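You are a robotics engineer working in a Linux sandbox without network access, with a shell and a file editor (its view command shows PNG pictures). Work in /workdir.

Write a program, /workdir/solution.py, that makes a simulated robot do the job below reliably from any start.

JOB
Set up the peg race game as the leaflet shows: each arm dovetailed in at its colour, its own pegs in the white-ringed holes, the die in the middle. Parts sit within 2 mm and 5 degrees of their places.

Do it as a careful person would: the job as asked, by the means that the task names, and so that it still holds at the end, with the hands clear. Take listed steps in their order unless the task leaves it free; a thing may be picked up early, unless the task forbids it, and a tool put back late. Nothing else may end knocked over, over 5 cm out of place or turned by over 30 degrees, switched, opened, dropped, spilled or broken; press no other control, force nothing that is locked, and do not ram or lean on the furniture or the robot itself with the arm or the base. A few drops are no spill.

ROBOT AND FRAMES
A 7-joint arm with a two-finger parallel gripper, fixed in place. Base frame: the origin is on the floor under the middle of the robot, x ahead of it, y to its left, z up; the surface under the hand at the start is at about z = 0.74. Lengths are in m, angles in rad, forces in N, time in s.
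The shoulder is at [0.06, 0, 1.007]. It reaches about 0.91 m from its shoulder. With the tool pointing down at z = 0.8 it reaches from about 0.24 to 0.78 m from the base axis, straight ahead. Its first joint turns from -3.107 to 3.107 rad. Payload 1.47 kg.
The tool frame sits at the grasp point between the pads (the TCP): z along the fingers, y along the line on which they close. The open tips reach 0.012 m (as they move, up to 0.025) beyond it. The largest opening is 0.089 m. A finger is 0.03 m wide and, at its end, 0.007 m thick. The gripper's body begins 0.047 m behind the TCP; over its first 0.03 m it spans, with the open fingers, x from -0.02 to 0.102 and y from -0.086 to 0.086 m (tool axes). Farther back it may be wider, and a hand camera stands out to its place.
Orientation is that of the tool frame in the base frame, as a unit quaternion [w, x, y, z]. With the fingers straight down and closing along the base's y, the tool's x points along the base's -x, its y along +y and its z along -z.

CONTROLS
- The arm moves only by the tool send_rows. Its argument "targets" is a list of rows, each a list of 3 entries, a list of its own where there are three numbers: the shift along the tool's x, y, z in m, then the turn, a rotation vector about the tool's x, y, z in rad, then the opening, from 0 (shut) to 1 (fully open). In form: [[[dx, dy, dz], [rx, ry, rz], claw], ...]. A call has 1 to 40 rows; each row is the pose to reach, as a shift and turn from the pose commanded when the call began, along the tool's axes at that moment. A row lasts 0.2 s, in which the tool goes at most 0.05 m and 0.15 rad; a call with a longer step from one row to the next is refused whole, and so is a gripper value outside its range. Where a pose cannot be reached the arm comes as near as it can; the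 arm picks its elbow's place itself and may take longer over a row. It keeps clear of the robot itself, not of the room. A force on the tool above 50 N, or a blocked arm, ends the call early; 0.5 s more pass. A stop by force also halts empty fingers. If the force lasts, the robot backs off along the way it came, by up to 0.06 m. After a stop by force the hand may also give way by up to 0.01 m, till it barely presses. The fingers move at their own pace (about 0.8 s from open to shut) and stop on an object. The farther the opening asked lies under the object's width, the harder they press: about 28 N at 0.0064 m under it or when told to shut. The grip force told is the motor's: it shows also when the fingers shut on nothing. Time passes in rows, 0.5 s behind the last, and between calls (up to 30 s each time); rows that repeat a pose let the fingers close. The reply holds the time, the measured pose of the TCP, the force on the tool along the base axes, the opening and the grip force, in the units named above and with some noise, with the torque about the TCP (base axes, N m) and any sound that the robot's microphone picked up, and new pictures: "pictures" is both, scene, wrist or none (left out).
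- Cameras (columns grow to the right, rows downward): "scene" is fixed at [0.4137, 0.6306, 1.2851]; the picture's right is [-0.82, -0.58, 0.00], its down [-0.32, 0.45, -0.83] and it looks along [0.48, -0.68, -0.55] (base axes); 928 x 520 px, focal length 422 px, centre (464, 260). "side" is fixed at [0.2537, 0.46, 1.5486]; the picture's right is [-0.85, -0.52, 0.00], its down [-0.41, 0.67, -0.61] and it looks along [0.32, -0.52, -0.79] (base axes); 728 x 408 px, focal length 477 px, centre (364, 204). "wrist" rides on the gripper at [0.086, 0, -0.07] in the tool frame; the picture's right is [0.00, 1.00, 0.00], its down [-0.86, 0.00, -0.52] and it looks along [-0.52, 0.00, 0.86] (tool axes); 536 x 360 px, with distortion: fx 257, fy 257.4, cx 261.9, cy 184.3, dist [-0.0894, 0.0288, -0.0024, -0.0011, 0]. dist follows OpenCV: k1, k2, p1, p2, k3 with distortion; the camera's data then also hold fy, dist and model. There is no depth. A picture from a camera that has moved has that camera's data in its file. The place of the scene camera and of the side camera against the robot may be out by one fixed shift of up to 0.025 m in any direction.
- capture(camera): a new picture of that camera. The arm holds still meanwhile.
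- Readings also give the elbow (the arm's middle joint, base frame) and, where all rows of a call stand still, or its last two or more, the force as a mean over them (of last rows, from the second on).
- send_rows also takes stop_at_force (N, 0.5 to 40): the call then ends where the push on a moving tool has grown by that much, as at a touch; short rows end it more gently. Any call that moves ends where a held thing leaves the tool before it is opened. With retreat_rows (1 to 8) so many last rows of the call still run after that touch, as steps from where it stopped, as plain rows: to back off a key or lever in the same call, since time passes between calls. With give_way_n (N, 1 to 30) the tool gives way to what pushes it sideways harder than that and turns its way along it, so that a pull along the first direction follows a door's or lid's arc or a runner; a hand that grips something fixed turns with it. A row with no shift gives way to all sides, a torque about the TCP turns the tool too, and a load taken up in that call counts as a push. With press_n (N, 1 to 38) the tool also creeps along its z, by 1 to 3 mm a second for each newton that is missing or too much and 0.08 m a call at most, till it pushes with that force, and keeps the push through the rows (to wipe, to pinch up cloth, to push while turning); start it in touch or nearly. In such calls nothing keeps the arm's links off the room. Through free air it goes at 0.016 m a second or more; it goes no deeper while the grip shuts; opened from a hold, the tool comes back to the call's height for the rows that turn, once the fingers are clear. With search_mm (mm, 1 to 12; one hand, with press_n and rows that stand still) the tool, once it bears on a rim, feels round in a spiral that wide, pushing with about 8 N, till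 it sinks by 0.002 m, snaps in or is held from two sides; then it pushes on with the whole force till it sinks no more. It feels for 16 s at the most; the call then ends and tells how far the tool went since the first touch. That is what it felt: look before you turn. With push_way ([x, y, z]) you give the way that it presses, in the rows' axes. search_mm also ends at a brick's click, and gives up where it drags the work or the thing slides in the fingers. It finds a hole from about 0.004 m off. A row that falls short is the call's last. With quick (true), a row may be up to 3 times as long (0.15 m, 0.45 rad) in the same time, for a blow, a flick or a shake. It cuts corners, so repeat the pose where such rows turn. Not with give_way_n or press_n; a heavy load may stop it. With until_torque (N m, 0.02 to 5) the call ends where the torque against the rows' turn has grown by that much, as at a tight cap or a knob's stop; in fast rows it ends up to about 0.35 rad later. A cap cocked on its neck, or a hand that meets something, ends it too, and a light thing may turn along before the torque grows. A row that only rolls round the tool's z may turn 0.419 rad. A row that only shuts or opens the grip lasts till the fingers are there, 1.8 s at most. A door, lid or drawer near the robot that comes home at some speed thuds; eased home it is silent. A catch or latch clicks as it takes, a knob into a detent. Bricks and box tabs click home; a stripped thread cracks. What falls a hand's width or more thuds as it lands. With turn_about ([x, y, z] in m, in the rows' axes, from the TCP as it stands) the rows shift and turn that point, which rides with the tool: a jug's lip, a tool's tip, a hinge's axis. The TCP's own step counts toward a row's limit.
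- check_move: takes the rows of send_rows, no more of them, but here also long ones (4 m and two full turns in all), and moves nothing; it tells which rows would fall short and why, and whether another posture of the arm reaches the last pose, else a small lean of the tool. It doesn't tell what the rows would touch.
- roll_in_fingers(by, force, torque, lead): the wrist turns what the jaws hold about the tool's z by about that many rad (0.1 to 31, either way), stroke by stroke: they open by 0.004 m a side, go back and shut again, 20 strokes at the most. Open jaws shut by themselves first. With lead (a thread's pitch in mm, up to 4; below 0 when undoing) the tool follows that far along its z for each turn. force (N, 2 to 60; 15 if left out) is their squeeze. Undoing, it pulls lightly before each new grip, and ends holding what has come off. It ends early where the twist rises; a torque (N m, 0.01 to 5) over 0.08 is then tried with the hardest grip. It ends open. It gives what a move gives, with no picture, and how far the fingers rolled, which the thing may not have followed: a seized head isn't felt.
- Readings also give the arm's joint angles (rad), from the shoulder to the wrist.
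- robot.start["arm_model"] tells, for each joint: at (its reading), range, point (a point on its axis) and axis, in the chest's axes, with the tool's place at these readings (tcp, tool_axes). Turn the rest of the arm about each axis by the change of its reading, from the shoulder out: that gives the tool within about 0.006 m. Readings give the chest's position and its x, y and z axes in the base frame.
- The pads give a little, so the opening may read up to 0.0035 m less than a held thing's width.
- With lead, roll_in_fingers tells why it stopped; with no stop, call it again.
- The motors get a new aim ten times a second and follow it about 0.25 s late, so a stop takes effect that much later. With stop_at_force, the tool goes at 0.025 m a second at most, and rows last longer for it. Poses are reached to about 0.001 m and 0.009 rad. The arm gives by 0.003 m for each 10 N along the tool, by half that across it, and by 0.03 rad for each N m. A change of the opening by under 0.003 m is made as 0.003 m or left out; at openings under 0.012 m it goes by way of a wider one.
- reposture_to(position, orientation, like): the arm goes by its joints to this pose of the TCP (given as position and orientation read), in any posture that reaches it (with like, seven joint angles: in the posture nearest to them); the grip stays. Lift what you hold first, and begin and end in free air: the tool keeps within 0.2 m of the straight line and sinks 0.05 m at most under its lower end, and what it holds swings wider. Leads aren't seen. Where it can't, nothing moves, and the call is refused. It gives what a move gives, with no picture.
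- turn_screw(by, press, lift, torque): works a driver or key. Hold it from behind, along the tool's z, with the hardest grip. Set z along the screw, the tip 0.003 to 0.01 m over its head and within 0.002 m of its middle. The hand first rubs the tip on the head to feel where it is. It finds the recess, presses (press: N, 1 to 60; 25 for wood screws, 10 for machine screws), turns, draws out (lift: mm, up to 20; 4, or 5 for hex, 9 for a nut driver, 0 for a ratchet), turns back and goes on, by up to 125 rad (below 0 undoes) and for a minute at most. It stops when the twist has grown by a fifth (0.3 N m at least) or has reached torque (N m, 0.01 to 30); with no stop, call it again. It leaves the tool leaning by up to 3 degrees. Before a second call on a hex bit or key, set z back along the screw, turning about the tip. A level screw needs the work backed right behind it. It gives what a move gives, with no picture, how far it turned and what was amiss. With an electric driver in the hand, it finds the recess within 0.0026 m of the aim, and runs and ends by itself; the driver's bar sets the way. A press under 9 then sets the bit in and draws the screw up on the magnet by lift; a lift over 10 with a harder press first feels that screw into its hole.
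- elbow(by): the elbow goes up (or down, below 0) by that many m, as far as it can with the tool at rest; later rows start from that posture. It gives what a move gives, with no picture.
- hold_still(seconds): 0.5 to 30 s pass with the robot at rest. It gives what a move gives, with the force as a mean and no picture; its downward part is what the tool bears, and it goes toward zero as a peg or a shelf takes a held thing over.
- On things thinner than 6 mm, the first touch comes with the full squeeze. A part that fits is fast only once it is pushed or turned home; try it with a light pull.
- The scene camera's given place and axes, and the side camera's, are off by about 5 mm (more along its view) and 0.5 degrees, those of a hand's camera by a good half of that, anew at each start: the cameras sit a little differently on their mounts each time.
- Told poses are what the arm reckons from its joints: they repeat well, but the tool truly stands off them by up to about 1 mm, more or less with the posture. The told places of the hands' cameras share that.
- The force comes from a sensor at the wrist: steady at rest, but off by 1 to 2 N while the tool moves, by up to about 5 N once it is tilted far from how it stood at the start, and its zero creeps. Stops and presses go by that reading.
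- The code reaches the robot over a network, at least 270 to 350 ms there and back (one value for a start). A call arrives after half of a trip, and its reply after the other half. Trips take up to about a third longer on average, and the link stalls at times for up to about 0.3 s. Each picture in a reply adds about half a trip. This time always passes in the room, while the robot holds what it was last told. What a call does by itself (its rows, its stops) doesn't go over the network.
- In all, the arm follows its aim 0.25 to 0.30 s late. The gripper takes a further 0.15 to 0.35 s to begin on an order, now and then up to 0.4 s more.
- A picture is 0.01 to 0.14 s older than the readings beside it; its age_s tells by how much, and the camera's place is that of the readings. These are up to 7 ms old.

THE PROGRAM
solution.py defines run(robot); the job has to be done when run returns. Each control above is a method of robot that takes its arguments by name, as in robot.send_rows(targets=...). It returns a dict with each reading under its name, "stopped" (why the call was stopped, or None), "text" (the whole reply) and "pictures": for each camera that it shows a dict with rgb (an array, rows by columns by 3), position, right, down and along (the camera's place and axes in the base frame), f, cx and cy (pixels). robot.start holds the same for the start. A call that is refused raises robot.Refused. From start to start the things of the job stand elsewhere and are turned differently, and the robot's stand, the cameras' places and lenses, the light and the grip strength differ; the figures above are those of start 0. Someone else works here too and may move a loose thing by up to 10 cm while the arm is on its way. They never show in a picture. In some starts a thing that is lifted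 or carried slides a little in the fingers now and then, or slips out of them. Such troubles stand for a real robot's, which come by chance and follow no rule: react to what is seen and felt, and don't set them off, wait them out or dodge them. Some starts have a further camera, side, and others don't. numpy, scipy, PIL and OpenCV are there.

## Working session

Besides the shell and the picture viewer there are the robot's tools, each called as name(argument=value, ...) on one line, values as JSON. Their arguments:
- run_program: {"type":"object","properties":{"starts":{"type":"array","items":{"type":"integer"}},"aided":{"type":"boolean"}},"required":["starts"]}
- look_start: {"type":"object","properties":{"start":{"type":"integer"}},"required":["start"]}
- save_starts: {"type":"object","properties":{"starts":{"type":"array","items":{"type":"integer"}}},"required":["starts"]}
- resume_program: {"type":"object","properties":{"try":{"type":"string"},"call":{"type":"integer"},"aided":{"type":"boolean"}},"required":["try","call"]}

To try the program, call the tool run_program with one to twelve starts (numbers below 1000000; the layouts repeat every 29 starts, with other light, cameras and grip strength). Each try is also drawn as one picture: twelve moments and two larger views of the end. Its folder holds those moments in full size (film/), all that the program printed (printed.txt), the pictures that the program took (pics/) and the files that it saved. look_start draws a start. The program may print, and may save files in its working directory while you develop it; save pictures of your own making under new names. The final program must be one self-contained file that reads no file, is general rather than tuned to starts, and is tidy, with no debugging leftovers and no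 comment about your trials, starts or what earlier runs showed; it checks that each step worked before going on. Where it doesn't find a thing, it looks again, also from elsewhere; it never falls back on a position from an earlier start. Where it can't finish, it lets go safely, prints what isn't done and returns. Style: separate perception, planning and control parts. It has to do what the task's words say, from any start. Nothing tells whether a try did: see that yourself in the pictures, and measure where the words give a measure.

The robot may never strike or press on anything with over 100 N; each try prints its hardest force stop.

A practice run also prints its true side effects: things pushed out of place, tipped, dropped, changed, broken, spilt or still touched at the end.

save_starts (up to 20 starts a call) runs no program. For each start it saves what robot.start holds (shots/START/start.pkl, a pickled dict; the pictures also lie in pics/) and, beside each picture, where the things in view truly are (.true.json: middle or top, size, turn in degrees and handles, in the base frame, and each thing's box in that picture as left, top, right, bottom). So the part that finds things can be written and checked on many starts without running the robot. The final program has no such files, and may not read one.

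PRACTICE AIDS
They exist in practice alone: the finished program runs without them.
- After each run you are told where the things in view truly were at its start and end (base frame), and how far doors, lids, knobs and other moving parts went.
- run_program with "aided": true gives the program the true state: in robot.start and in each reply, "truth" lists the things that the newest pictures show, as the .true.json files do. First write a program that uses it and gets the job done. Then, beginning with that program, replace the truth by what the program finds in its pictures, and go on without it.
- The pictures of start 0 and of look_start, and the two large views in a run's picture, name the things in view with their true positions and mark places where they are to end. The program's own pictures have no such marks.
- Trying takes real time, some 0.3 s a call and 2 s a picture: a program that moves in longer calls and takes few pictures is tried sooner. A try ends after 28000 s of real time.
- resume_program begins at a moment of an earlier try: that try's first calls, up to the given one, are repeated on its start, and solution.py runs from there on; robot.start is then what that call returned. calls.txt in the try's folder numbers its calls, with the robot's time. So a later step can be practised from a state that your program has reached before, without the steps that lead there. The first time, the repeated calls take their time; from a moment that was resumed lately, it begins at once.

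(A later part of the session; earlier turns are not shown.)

View /workdir/v/a.png

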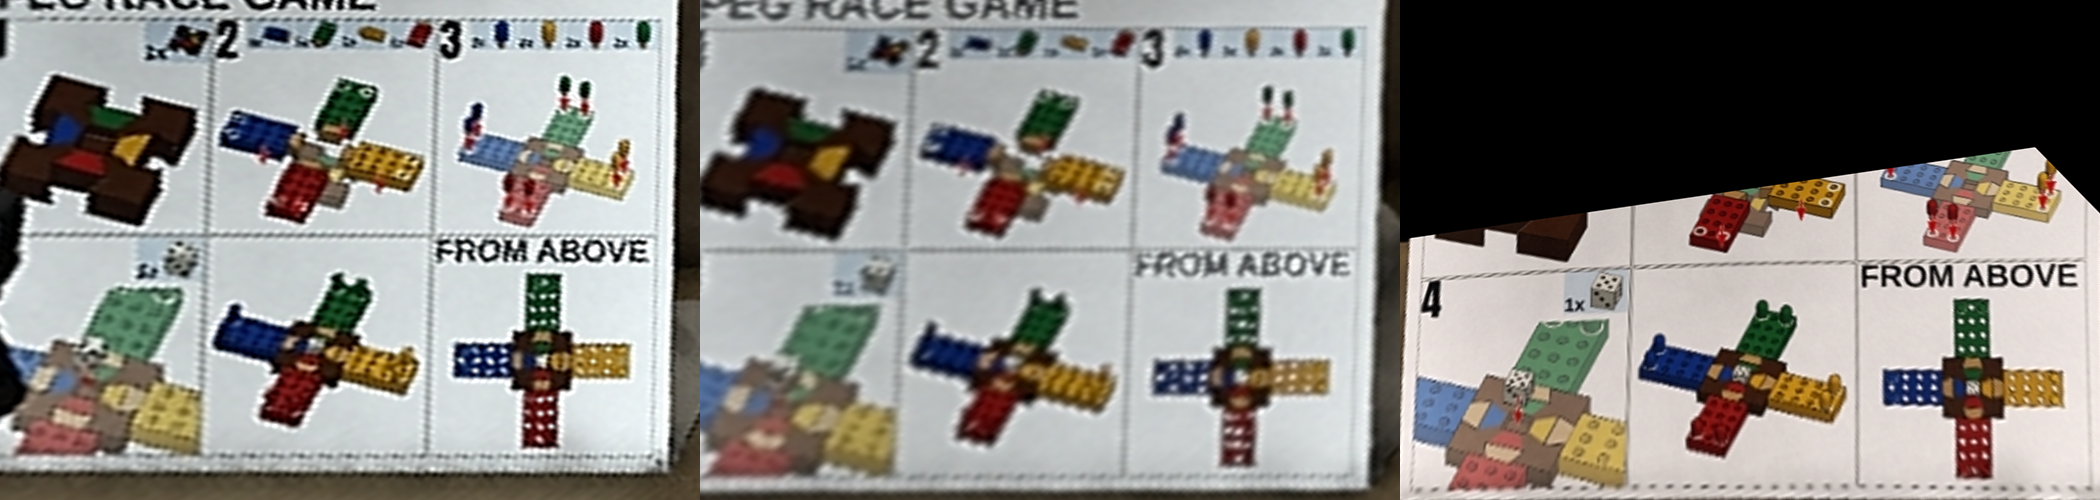

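run_program(starts=[101,102,103,104,105,106,107,108,109,110,111,113], aided=true)

```text
start 101: the program ran to its end; ended at 570 s after 313 calls; force stops 0; side effects: none; picture: runs/022_start101/film.png
truly, at the start (base frame, m): game hub middle [0.471, 0.04, 0.749], turned -59.0 degrees; game arm middle [0.501, 0.192, 0.749], turned -64.0 degrees; game arm middle [0.401, -0.247, 0.749], turned -65.0 degrees; game arm middle [0.539, -0.197, 0.749], turned -52.0 degrees; game arm middle [0.544, 0.315, 0.749], turned -109.0 degrees; game peg middle [0.676, 0.356, 0.759], turned 100.0 degrees; game peg middle [0.766, 0.384, 0.759], turned -67.0 degrees; game peg middle [0.619, 0.205, 0.759], turned -31.0 degrees; game peg middle [0.683, 0.106, 0.759], turned 158.0 degrees; game peg middle [0.702, -0.137, 0.759], turned 144.0 degrees; game peg middle [0.645, -0.212, 0.764], turned -90.0 degrees; game peg middle [0.799, -0.196, 0.759], turned -37.0 degrees; game peg middle [0.703, -0.186, 0.759], turned -31.0 degrees; game die middle [0.686, -0.38, 0.749], turned -73.0 degrees; peg block middle [0.645, -0.23, 0.749], turned -90.0 degrees
truly, at the end (base frame, m): game hub middle [0.473, 0.041, 0.749], turned -58.0 degrees; game arm middle [0.404, -0.002, 0.749], turned 122.0 degrees; game arm middle [0.515, -0.029, 0.749], turned -149.0 degrees; game arm middle [0.542, 0.084, 0.749], turned -58.0 degrees; game arm middle [0.43, 0.11, 0.749], turned 31.0 degrees; game peg middle [0.584, 0.091, 0.764], turned 177.0 degrees; game peg middle [0.361, -0.009, 0.764], turned 32.0 degrees; game peg middle [0.55, -0.055, 0.764], turned -89.0 degrees; game peg middle [0.424, 0.153, 0.764], turned 167.0 degrees; game peg middle [0.378, -0.037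, 0.764], turned 175.0 degrees; game peg middle [0.396, 0.136, 0.764], turned -59.0 degrees; game peg middle [0.567, 0.118, 0.764], turned 62.0 degrees; game peg middle [0.522, -0.072, 0.764], turned 1.0 degrees; game die middle [0.472, 0.04, 0.759], turned -58.0 degrees; peg block middle [0.645, -0.23, 0.749], turned -90.0 degrees
The game is set up.

start 102: the program ran to its end; ended at 852 s after 431 calls; force stops 0; side effects: none; picture: runs/022_start102/film.png
truly, at the start (base frame, m): game hub middle [0.442, 0.121, 0.749], turned 28.0 degrees; game arm middle [0.495, 0.249, 0.749], turned 118.0 degrees; game arm middle [0.484, -0.205, 0.749], turned -83.0 degrees; game arm middle [0.379, -0.003, 0.749], turned 96.0 degrees; game arm middle [0.45, 0.438, 0.749], turned 100.0 degrees; game peg middle [0.765, 0.264, 0.759], turned -98.0 degrees; game peg middle [0.742, 0.38, 0.759], turned -151.0 degrees; game peg middle [0.696, 0.311, 0.759], turned -174.0 degrees; game peg middle [0.86, 0.253, 0.759], turned -78.0 degrees; game peg middle [0.483, 0.018, 0.759], turned -80.0 degrees; game peg middle [0.686, -0.011, 0.759], turned 32.0 degrees; game peg middle [0.609, -0.05, 0.759], turned -80.0 degrees; game peg middle [0.564, -0.119, 0.759], turned -106.0 degrees; game die middle [0.59, -0.274, 0.749], turned -115.0 degrees
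truly, at the end (base frame, m): game hub middle [0.35, -0.332, 0.749], turned -91.0 degrees; game arm middle [0.269, -0.331, 0.749], turned 89.0 degrees; game arm middle [0.349, -0.413, 0.749], turned 179.0 degrees; game arm middle [0.432, -0.332, 0.749], turned -90.0 degrees; game arm middle [0.352, -0.25, 0.749], turned -1.0 degrees; game peg middle [0.472, -0.316, 0.764], turned 172.0 degrees; game peg middle [0.229, -0.313, 0.764], turned 96.0 degrees; game peg middle [0.365, -0.454, 0.764], turned -175.0 degrees; game peg middle [0.369, -0.21, 0.764], turned -178.0 degrees; game peg middle [0.229, -0.347, 0.764], turned -170.0 degrees; game peg middle [0.336, -0.209, 0.764], turned -83.0 degrees; game peg middle [0.471, -0.348, 0.764], turned -126.0 degrees; game peg middle [0.332, -0.453, 0.764], turned -167.0 degrees; game die middle [0.35, -0.331, 0.759], turned 179.0 degrees
Looking again: the blue arm slipped out of the fingers.
Looking again: the yellow peg slipped out of the fingers.
The game is set up.

start 103: the program ran to its end; ended at 645 s after 340 calls; force stops 0; side effects: none; picture: runs/022_start103/film.png
truly, at the start (base frame, m): game hub middle [0.64, -0.066, 0.749], turned -66.0 degrees; game arm middle [0.509, 0.123, 0.749], turned -101.0 degrees; game arm middle [0.519, -0.333, 0.749], turned -126.0 degrees; game arm middle [0.47, -0.14, 0.749], turned -81.0 degrees; game arm middle [0.545, 0.321, 0.749], turned -143.0 degrees; game peg middle [0.7, 0.265, 0.759], turned 128.0 degrees; game peg middle [0.519, 0.215, 0.759], turned 77.0 degrees; game peg middle [0.716, 0.228, 0.759], turned 126.0 degrees; game peg middle [0.643, 0.069, 0.759], turned 82.0 degrees; game peg middle [0.727, -0.095, 0.759],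 turned -35.0 degrees; game peg middle [0.633, -0.256, 0.764], turned -89.0 degrees; game peg middle [0.786, -0.359, 0.759], turned -136.0 degrees; game peg middle [0.582, -0.413, 0.759], turned -96.0 degrees; game die middle [0.429, -0.452, 0.749], turned -113.0 degrees; peg block middle [0.645, 0.21, 0.749], turned -90.0 degrees
truly, at the end (base frame, m): game hub middle [0.339, 0.305, 0.749], turned -40.0 degrees; game arm middle [0.287, 0.243, 0.749], turned 140.0 degrees; game arm middle [0.402, 0.253, 0.749], turned -130.0 degrees; game arm middle [0.392, 0.368, 0.749], turned -40.0 degrees; game arm middle [0.277, 0.358, 0.749], turned 50.0 degrees; game peg middle [0.405, 0.409, 0.764], turned 156.0 degrees; game peg middle [0.274, 0.202, 0.764], turned 105.0 degrees; game peg middle [0.421, 0.215, 0.764], turned 153.0 degrees; game peg middle [0.258, 0.396, 0.764], turned 132.0 degrees; game peg middle [0.248, 0.223, 0.764], turned 172.0 degrees; game peg middle [0.236, 0.371, 0.764], turned 51.0 degrees; game peg middle [0.43, 0.389, 0.764], turned -154.0 degrees; game peg middle [0.442, 0.24, 0.764], turned -24.0 degrees; game die middle [0.339, 0.305, 0.759], turned -40.0 degrees; peg block middle [0.645, 0.21, 0.749], turned -90.0 degrees; rusty bearing middle [0.485, 0.55, 0.747], turned -90.0 degrees
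The game is set up.

start 104: the program ran to its end; ended at 588 s after 329 calls; force stops 0; side effects: none; picture: runs/022_start104/film.png
truly, at the start (base frame, m): game hub middle [0.549, -0.036, 0.749], turned -85.0 degrees; game arm middle [0.648, 0.1, 0.749], turned 75.0 degrees; game arm middle [0.464, -0.317, 0.749], turned 91.0 degrees; game arm middle [0.391, -0.135, 0.749], turned -164.0 degrees; game arm middle [0.383, 0.226, 0.749], turned -171.0 degrees; game peg middle [0.531, 0.355, 0.747], turned -88.0 degrees; game peg middle [0.681, 0.196, 0.759], turned -138.0 degrees; game peg middle [0.542, 0.186, 0.759], turned 79.0 degrees; game peg middle [0.638, 0.193, 0.759], turned 101.0 degrees; game peg middle [0.59, -0.279, 0.759], turned -51.0 degrees; game peg middle [0.695, -0.13, 0.759], turned -111.0 degrees; game peg middle [0.705, -0.322, 0.759], turned 154.0 degrees; game peg middle [0.778, -0.287, 0.759], turned -64.0 degrees; game die middle [0.584, -0.406, 0.749], turned -136.0 degrees; peg block middle [0.586, 0.299, 0.749], turned -107.0 degrees
truly, at the end (base frame, m): game hub middle [0.552, -0.036, 0.749], turned -85.0 degrees; game arm middle [0.471, -0.044, 0.749], turned 95.0 degrees; game arm middle [0.559, -0.117, 0.749], turned -175.0 degrees; game arm middle [0.633, -0.029, 0.749], turned -85.0 degrees; game arm middle [0.543, 0.045, 0.749], turned 6.0 degrees; game peg middle [0.671, -0.009, 0.764], turned -169.0 degrees; game peg middle [0.432, -0.064, 0.764], turned 137.0 degrees; game peg middle [0.547, -0.158, 0.764], turned 39.0 degrees; game peg middle [0.555, 0.086, 0.764], turned 84.0 degrees; game peg middle [0.429, -0.031, 0.764], turned -45.0 degrees; game peg middle [0.523, 0.083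, 0.764], turned -60.0 degrees; game peg middle [0.675, -0.041, 0.764], turned -178.0 degrees; game peg middle [0.579, -0.155, 0.764], turned -59.0 degrees; game die middle [0.552, -0.036, 0.759], turned -85.0 degrees; peg block middle [0.645, -0.28, 0.749], turned -90.0 degrees
The game is set up.

start 105: the program ran to its end; ended at 679 s after 366 calls; force stops 0; side effects: none; picture: runs/022_start105/film.png
truly, at the start (base frame, m): game hub middle [0.548, 0.009, 0.749], turned -49.0 degrees; game arm middle [0.441, 0.162, 0.749], turned -62.0 degrees; game arm middle [0.454, -0.331, 0.749], turned -88.0 degrees; game arm middle [0.501, -0.128, 0.749], turned -27.0 degrees; game arm middle [0.432, 0.332, 0.749], turned -81.0 degrees; game peg middle [0.54, 0.382, 0.759], turned -11.0 degrees; game peg middle [0.699, 0.26, 0.759], turned -134.0 degrees; game peg middle [0.572, 0.264, 0.759], turned 145.0 degrees; game peg middle [0.503, 0.253, 0.759], turned -115.0 degrees; game peg middle [0.631, -0.159, 0.759], turned 42.0 degrees; game peg middle [0.764, -0.218, 0.759], turned -166.0 degrees; game peg middle [0.707, -0.275, 0.759], turned 19.0 degrees; game peg middle [0.756, -0.325, 0.759], turned -98.0 degrees; game die middle [0.541, -0.315, 0.749], turned 150.0 degrees; peg block middle [0.645, 0.26, 0.749], turned -90.0 degrees; game leaflet middle [0.833, 0.041, 0.873], turned -89.0 degrees
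truly, at the end (base frame, m): game hub middle [0.471, 0.024, 0.749], turned -119.0 degrees; game arm middle [0.4, 0.064, 0.749], turned 60.0 degrees; game arm middle [0.431, -0.047, 0.749], turned 151.0 degrees; game arm middle [0.542, -0.017, 0.749], turned -120.0 degrees; game arm middle [0.511, 0.095, 0.749], turned -29.0 degrees; game peg middle [0.585, -0.022, 0.764], turned -41.0 degrees; game peg middle [0.358, 0.069, 0.764], turned 61.0 degrees; game peg middle [0.397, -0.074, 0.764], turned 116.0 degrees; game peg middle [0.516, 0.138, 0.764], turned -122.0 degrees; game peg middle [0.374, 0.098, 0.764], turned 80.0 degrees; game peg middle [0.545, 0.121, 0.764], turned 164.0 degrees; game peg middle [0.569, -0.051, 0.764], turned 101.0 degrees; game peg middle [0.426, -0.09, 0.764], turned -128.0 degrees; game die middle [0.471, 0.024, 0.759], turned 151.0 degrees; peg block middle [0.645, -0.28, 0.749], turned -90.0 degrees
Looking again: the red arm slipped out of the fingers.
The game is set up.

start 106: the program ran to its end; ended at 691 s after 388 calls; force stops 0; side effects: none; picture: runs/022_start106/film.png
truly, at the start (base frame, m): game hub middle [0.643, -0.415, 0.749], turned -107.0 degrees; game arm middle [0.42, -0.215, 0.749], turned -76.0 degrees; game arm middle [0.23, -0.537, 0.749], turned -130.0 degrees; game arm middle [0.498, -0.437, 0.749], turned -119.0 degrees; game arm middle [0.599, -0.171, 0.749], turned 27.0 degrees; game peg middle [0.699, -0.149, 0.759], turned 93.0 degrees; game peg middle [0.748, -0.122, 0.759], turned 3.0 degrees; game peg middle [0.651, -0.283, 0.759], turned -36.0 degrees; game peg middle [0.788, -0.337, 0.759], turned -30.0 degrees; game peg middle [0.505, -0.538, 0.759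], turned 43.0 degrees; game peg middle [0.459, -0.514, 0.759], turned 107.0 degrees; game peg middle [0.33, -0.596, 0.759], turned 126.0 degrees; game peg middle [0.466, -0.733, 0.747], turned -134.0 degrees; game die middle [0.256, -0.627, 0.749], turned 25.0 degrees
truly, at the end (base frame, m): game hub middle [0.295, -0.35, 0.749], turned -171.0 degrees; game arm middle [0.282, -0.27, 0.749], turned 9.0 degrees; game arm middle [0.214, -0.363, 0.749], turned 99.0 degrees; game arm middle [0.308, -0.431, 0.749], turned -171.0 degrees; game arm middle [0.375, -0.337, 0.749], turned -80.0 degrees; game peg middle [0.298, -0.473, 0.764], turned 102.0 degrees; game peg middle [0.259, -0.233, 0.764], turned -60.0 degrees; game peg middle [0.178, -0.385, 0.764], turned -94.0 degrees; game peg middle [0.417, -0.346, 0.764], turned -88.0 degrees; game peg middle [0.292, -0.228, 0.764], turned -38.0 degrees; game peg middle [0.411, -0.314, 0.764], turned 116.0 degrees; game peg middle [0.331, -0.468, 0.764], turned 136.0 degrees; game peg middle [0.172, -0.353, 0.764], turned 1.0 degrees; game die middle [0.295, -0.351, 0.759], turned 9.0 degrees
Looking again: the red peg slipped out of the fingers.
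The game is set up.

start 107: the program ran to its end; ended at 859 s after 453 calls; force stops 0; side effects: none; picture: runs/022_start107/film.png
truly, at the start (base frame, m): game hub middle [0.502, 0.201, 0.749], turned 73.0 degrees; game arm middle [0.553, 0.335, 0.749], turned -143.0 degrees; game arm middle [0.528, -0.158, 0.749], turned -107.0 degrees; game arm middle [0.433, 0.003, 0.749], turned -102.0 degrees; game arm middle [0.466, 0.454, 0.749], turned -103.0 degrees; game peg middle [0.74, 0.284, 0.759], turned -26.0 degrees; game peg middle [0.577, 0.437, 0.747], turned 80.0 degrees; game peg middle [0.704, 0.36, 0.759], turned 52.0 degrees; game peg middle [0.661, 0.305, 0.759], turned 63.0 degrees; game peg middle [0.692, 0.028, 0.759], turned 156.0 degrees; game peg middle [0.714, -0.035, 0.759], turned 155.0 degrees; game peg middle [0.728, 0.0, 0.759], turned 111.0 degrees; game peg middle [0.645, -0.184, 0.764], turned -90.0 degrees; game die middle [0.495, -0.258, 0.749], turned 8.0 degrees
truly, at the end (base frame, m): game hub middle [0.385, 0.23, 0.749], turned 80.0 degrees; game arm middle [0.465, 0.216, 0.749], turned -100.0 degrees; game arm middle [0.398, 0.31, 0.749], turned -9.0 degrees; game arm middle [0.304, 0.244, 0.749], turned 80.0 degrees; game arm middle [0.371, 0.15, 0.749], turned 170.0 degrees; game peg middle [0.261, 0.235, 0.764], turned 9.0 degrees; game peg middle [0.507, 0.226, 0.764], turned -142.0 degrees; game peg middle [0.388, 0.352, 0.764], turned 20.0 degrees; game peg middle [0.348, 0.113, 0.764], turned -14.0 degrees; game peg middle [0.502, 0.193, 0.764], turned 169.0 degrees; game peg middle [0.38, 0.107, 0.764], turned 100.0 degrees; game peg middle [0.267, 0.267, 0.764], turned -79.0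 degrees; game peg middle [0.42, 0.347, 0.764], turned -32.0 degrees; game die middle [0.385, 0.23, 0.759], turned 81.0 degrees; peg block middle [0.645, 0.41, 0.749], turned -90.0 degrees
Looking again: the hub is not where it was.
Looking again: the green arm slipped out of the fingers.
Looking again: the red arm slipped out of the fingers.
The game is set up.

start 108: the program ran to its end; ended at 781 s after 399 calls; force stops 0; side effects: none; picture: runs/022_start108/film.png
truly, at the start (base frame, m): game hub middle [0.632, 0.073, 0.749], turned 136.0 degrees; game arm middle [0.373, 0.051, 0.749], turned -6.0 degrees; game arm middle [0.535, -0.336, 0.749], turned -19.0 degrees; game arm middle [0.532, -0.185, 0.749], turned 66.0 degrees; game arm middle [0.516, 0.225, 0.749], turned 21.0 degrees; game peg middle [0.74, 0.195, 0.759], turned -87.0 degrees; game peg middle [0.588, 0.213, 0.759], turned -115.0 degrees; game peg middle [0.589, 0.258, 0.759], turned -157.0 degrees; game peg middle [0.63, 0.201, 0.759], turned -42.0 degrees; game peg middle [0.661, -0.071, 0.759], turned -80.0 degrees; game peg middle [0.582, -0.235, 0.747], turned 90.0 degrees; game peg middle [0.606, -0.315, 0.759], turned -52.0 degrees; game peg middle [0.713, -0.316, 0.759], turned 58.0 degrees; game die middle [0.403, -0.272, 0.749], turned -122.0 degrees; peg block middle [0.645, -0.23, 0.749], turned -90.0 degrees; peg block middle [0.645, 0.31, 0.749], turned -90.0 degrees
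truly, at the end (base frame, m): game hub middle [0.342, 0.305, 0.749], turned 120.0 degrees; game arm middle [0.413, 0.346, 0.749], turned -60.0 degrees; game arm middle [0.302, 0.376, 0.749], turned 29.0 degrees; game arm middle [0.271, 0.264, 0.749], turned 120.0 degrees; game arm middle [0.382, 0.234, 0.749], turned -151.0 degrees; game peg middle [0.245, 0.23, 0.764], turned 34.0 degrees; game peg middle [0.439, 0.38, 0.764], turned -85.0 degrees; game peg middle [0.297, 0.419, 0.764], turned -128.0 degrees; game peg middle [0.388, 0.191, 0.764], turned -12.0 degrees; game peg middle [0.456, 0.351, 0.764], turned 40.0 degrees; game peg middle [0.416, 0.207, 0.764], turned 175.0 degrees; game peg middle [0.229, 0.258, 0.764], turned 68.0 degrees; game peg middle [0.268, 0.403, 0.764], turned 110.0 degrees; game die middle [0.343, 0.305, 0.759], turned -60.0 degrees; peg block middle [0.645, 0.31, 0.749], turned -90.0 degrees
The game is set up.

start 109: the program ran to its end; ended at 575 s after 324 calls; force stops 0; side effects: none; picture: runs/022_start109/film.png
truly, at the start (base frame, m): game hub middle [0.448, 0.012, 0.749], turned -117.0 degrees; game arm middle [0.614, 0.145, 0.749], turned 118.0 degrees; game arm middle [0.513, -0.257, 0.749], turned 86.0 degrees; game arm middle [0.619, -0.066, 0.749], turned -149.0 degrees; game arm middle [0.493, 0.239, 0.749], turned -15.0 degrees; game peg middle [0.691, 0.399, 0.764], turned -89.0 degrees; game peg middle [0.793, 0.214, 0.759], turned -20.0 degrees; game peg middle [0.648, 0.353, 0.759], turned -56.0 degrees; game peg middle [0.704, 0.126, 0.759], turned 105.0 degrees; game peg middle [0.721, -0.102, 0.759], turned -168.0 degrees; game peg middle [0.64, -0.161, 0.759], turned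 87.0 degrees; game peg middle [0.607, -0.202, 0.759], turned -172.0 degrees; game peg middle [0.62, -0.353, 0.759], turned -139.0 degrees; game die middle [0.655, -0.433, 0.749], turned 166.0 degrees
truly, at the end (base frame, m): game hub middle [0.434, -0.024, 0.749], turned -140.0 degrees; game arm middle [0.382, 0.038, 0.749], turned 40.0 degrees; game arm middle [0.371, -0.076, 0.749], turned 130.0 degrees; game arm middle [0.486, -0.087, 0.749], turned -140.0 degrees; game arm middle [0.496, 0.029, 0.749], turned -50.0 degrees; game peg middle [0.524, -0.107, 0.764], turned -72.0 degrees; game peg middle [0.343, 0.058, 0.764], turned 43.0 degrees; game peg middle [0.33, -0.09, 0.764], turned -128.0 degrees; game peg middle [0.516, 0.066, 0.764], turned 56.0 degrees; game peg middle [0.368, 0.079, 0.764], turned 120.0 degrees; game peg middle [0.537, 0.041, 0.764], turned 105.0 degrees; game peg middle [0.499, -0.128, 0.764], turned -177.0 degrees; game peg middle [0.351, -0.115, 0.764], turned -122.0 degrees; game die middle [0.434, -0.024, 0.759], turned 130.0 degrees; peg block middle [0.695, -0.23, 0.749], turned -90.0 degrees
The game is set up.

start 110: the program ran to its end; ended at 604 s after 332 calls; force stops 0; side effects: none; picture: runs/022_start110/film.png
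truly, at the start (base frame, m): game hub middle [0.588, 0.057, 0.749], turned -82.0 degrees; game arm middle [0.419, 0.153, 0.749], turned -40.0 degrees; game arm middle [0.483, -0.162, 0.749], turned -114.0 degrees; game arm middle [0.628, -0.086, 0.749], turned 147.0 degrees; game arm middle [0.432, 0.288, 0.749], turned -82.0 degrees; game peg middle [0.818, 0.316, 0.759], turned -97.0 degrees; game peg middle [0.626, 0.16, 0.759], turned -48.0 degrees; game peg middle [0.67, 0.209, 0.759], turned -133.0 degrees; game peg middle [0.68, 0.159, 0.759], turned -149.0 degrees; game peg middle [0.751, -0.214, 0.759], turned -69.0 degrees; game peg middle [0.735, -0.117, 0.759], turned -108.0 degrees; game peg middle [0.628, -0.26, 0.764], turned -85.0 degrees; game peg middle [0.686, -0.226, 0.759], turned -19.0 degrees; game die middle [0.534, -0.25, 0.749], turned -66.0 degrees; peg block middle [0.626, -0.242, 0.749], turned -85.0 degrees
truly, at the end (base frame, m): game hub middle [0.357, -0.343, 0.749], turned -180.0 degrees; game arm middle [0.357, -0.261, 0.749], turned 0.0 degrees; game arm middle [0.275, -0.342, 0.749], turned 90.0 degrees; game arm middle [0.357, -0.425, 0.749], turned -180.0 degrees; game arm middle [0.438, -0.342, 0.749], turned -90.0 degrees; game peg middle [0.373, -0.464, 0.764], turned -97.0 degrees; game peg middle [0.374, -0.221, 0.764], turned -93.0 degrees; game peg middle [0.235, -0.358, 0.764], turned 46.0 degrees; game peg middle [0.478, -0.325, 0.764], turned 166.0 degrees; game peg middle [0.341, -0.221, 0.764], turned -24.0 degrees; game peg middle [0.478, -0.359, 0.764], turned -152.0 degrees; game peg middle [0.341, -0.465, 0.764], turned -130.0 degrees; game peg middle [0.235, -0.326, 0.764], turned -87.0 degrees; game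 die middle [0.357, -0.343, 0.759], turned -90.0 degrees
The game is set up.

start 111: the program ran to its end; ended at 665 s after 360 calls; force stops 0; side effects: none; picture: runs/022_start111/film.png
truly, at the start (base frame, m): game hub middle [0.632, 0.089, 0.749], turned -40.0 degrees; game arm middle [0.444, 0.113, 0.749], turned -40.0 degrees; game arm middle [0.577, -0.177, 0.749], turned 59.0 degrees; game arm middle [0.427, -0.003, 0.749], turned -94.0 degrees; game arm middle [0.509, 0.37, 0.749], turned 147.0 degrees; game peg middle [0.5, 0.457, 0.759], turned 56.0 degrees; game peg middle [0.777, 0.373, 0.759], turned 79.0 degrees; game peg middle [0.595, 0.385, 0.759], turned 169.0 degrees; game peg middle [0.592, 0.345, 0.759], turned -12.0 degrees; game peg middle [0.643, -0.183, 0.747], turned 86.0 degrees; game peg middle [0.688, -0.026, 0.759], turned 109.0 degrees; game peg middle [0.718, -0.218, 0.764], turned -86.0 degrees; game peg middle [0.72, -0.254, 0.764], turned -86.0 degrees; game die middle [0.506, -0.283, 0.749], turned 10.0 degrees; peg block middle [0.645, 0.36, 0.749], turned -90.0 degrees
truly, at the end (base frame, m): game hub middle [0.348, -0.3, 0.749], turned -130.0 degrees; game arm middle [0.286, -0.248, 0.749], turned 50.0 degrees; game arm middle [0.295, -0.363, 0.749], turned 140.0 degrees; game arm middle [0.41, -0.353, 0.749], turned -130.0 degrees; game arm middle [0.4, -0.238, 0.749], turned -40.0 degrees; game peg middle [0.451, -0.366, 0.764], turned -29.0 degrees; game peg middle [0.265, -0.21, 0.764], turned -73.0 degrees; game peg middle [0.282, -0.404, 0.764], turned 84.0 degrees; game peg middle [0.438, -0.217, 0.764], turned -119.0 degrees; game peg middle [0.245, -0.235, 0.764], turned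 71.0 degrees; game peg middle [0.413, -0.196, 0.764], turned 69.0 degrees; game peg middle [0.43, -0.391, 0.764], turned -149.0 degrees; game peg middle [0.257, -0.383, 0.764], turned -126.0 degrees; game die middle [0.347, -0.299, 0.759], turned -40.0 degrees
The game is set up.

start 113: the program ran to its end; ended at 761 s after 395 calls; force stops 0; side effects: none; picture: runs/022_start113/film.png
truly, at the start (base frame, m): game hub middle [0.405, -0.495, 0.749], turned -121.0 degrees; game arm middle [0.49, -0.172, 0.749], turned 60.0 degrees; game arm middle [0.097, -0.61, 0.749], turned 124.0 degrees; game arm middle [0.197, -0.401, 0.749], turned 99.0 degrees; game arm middle [0.645, -0.12, 0.749], turned 156.0 degrees; game peg middle [0.603, -0.233, 0.759], turned -59.0 degrees; game peg middle [0.557, -0.297, 0.747], turned -150.0 degrees; game peg middle [0.696, -0.355, 0.759], turned -70.0 degrees; game peg middle [0.576, -0.47, 0.759], turned 138.0 degrees; game peg middle [0.402, -0.651, 0.759], turned -14.0 degrees; game peg middle [0.231, -0.563, 0.759], turned 12.0 degrees; game peg middle [0.345, -0.736, 0.759], turned 135.0 degrees; game peg middle [0.127, -0.696, 0.759], turned 21.0 degrees; game die middle [0.025, -0.545, 0.749], turned -66.0 degrees
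truly, at the end (base frame, m): game hub middle [0.456, -0.061, 0.749], turned -58.0 degrees; game arm middle [0.387, -0.104, 0.749], turned 121.0 degrees; game arm middle [0.498, -0.131, 0.749], turned -149.0 degrees; game arm middle [0.526, -0.018, 0.749], turned -58.0 degrees; game arm middle [0.413, 0.008, 0.749], turned 32.0 degrees; game peg middle [0.551, 0.017, 0.764], turned -28.0 degrees; game peg middle [0.344, -0.11, 0.764], turned 153.0 degrees; game peg middle [0.533, -0.156, 0.764], turned -17.0 degrees; game peg middle [0.378, 0.034, 0.764], turned -146.0 degrees; game peg middle [0.361, -0.138, 0.764], turned -50.0 degrees; game peg middle [0.406, 0.051, 0.764], turned 157.0 degrees; game peg middle [0.568, -0.011, 0.764], turned 145.0 degrees; game peg middle [0.505, -0.173, 0.764], turned 74.0 degrees; game die middle [0.456, -0.061, 0.759], turned 32.0 degrees; peg block middle [0.592, -0.362, 0.749], turned -137.0 degrees
Looking again: something lies where nothing was.
The game is set up.
```

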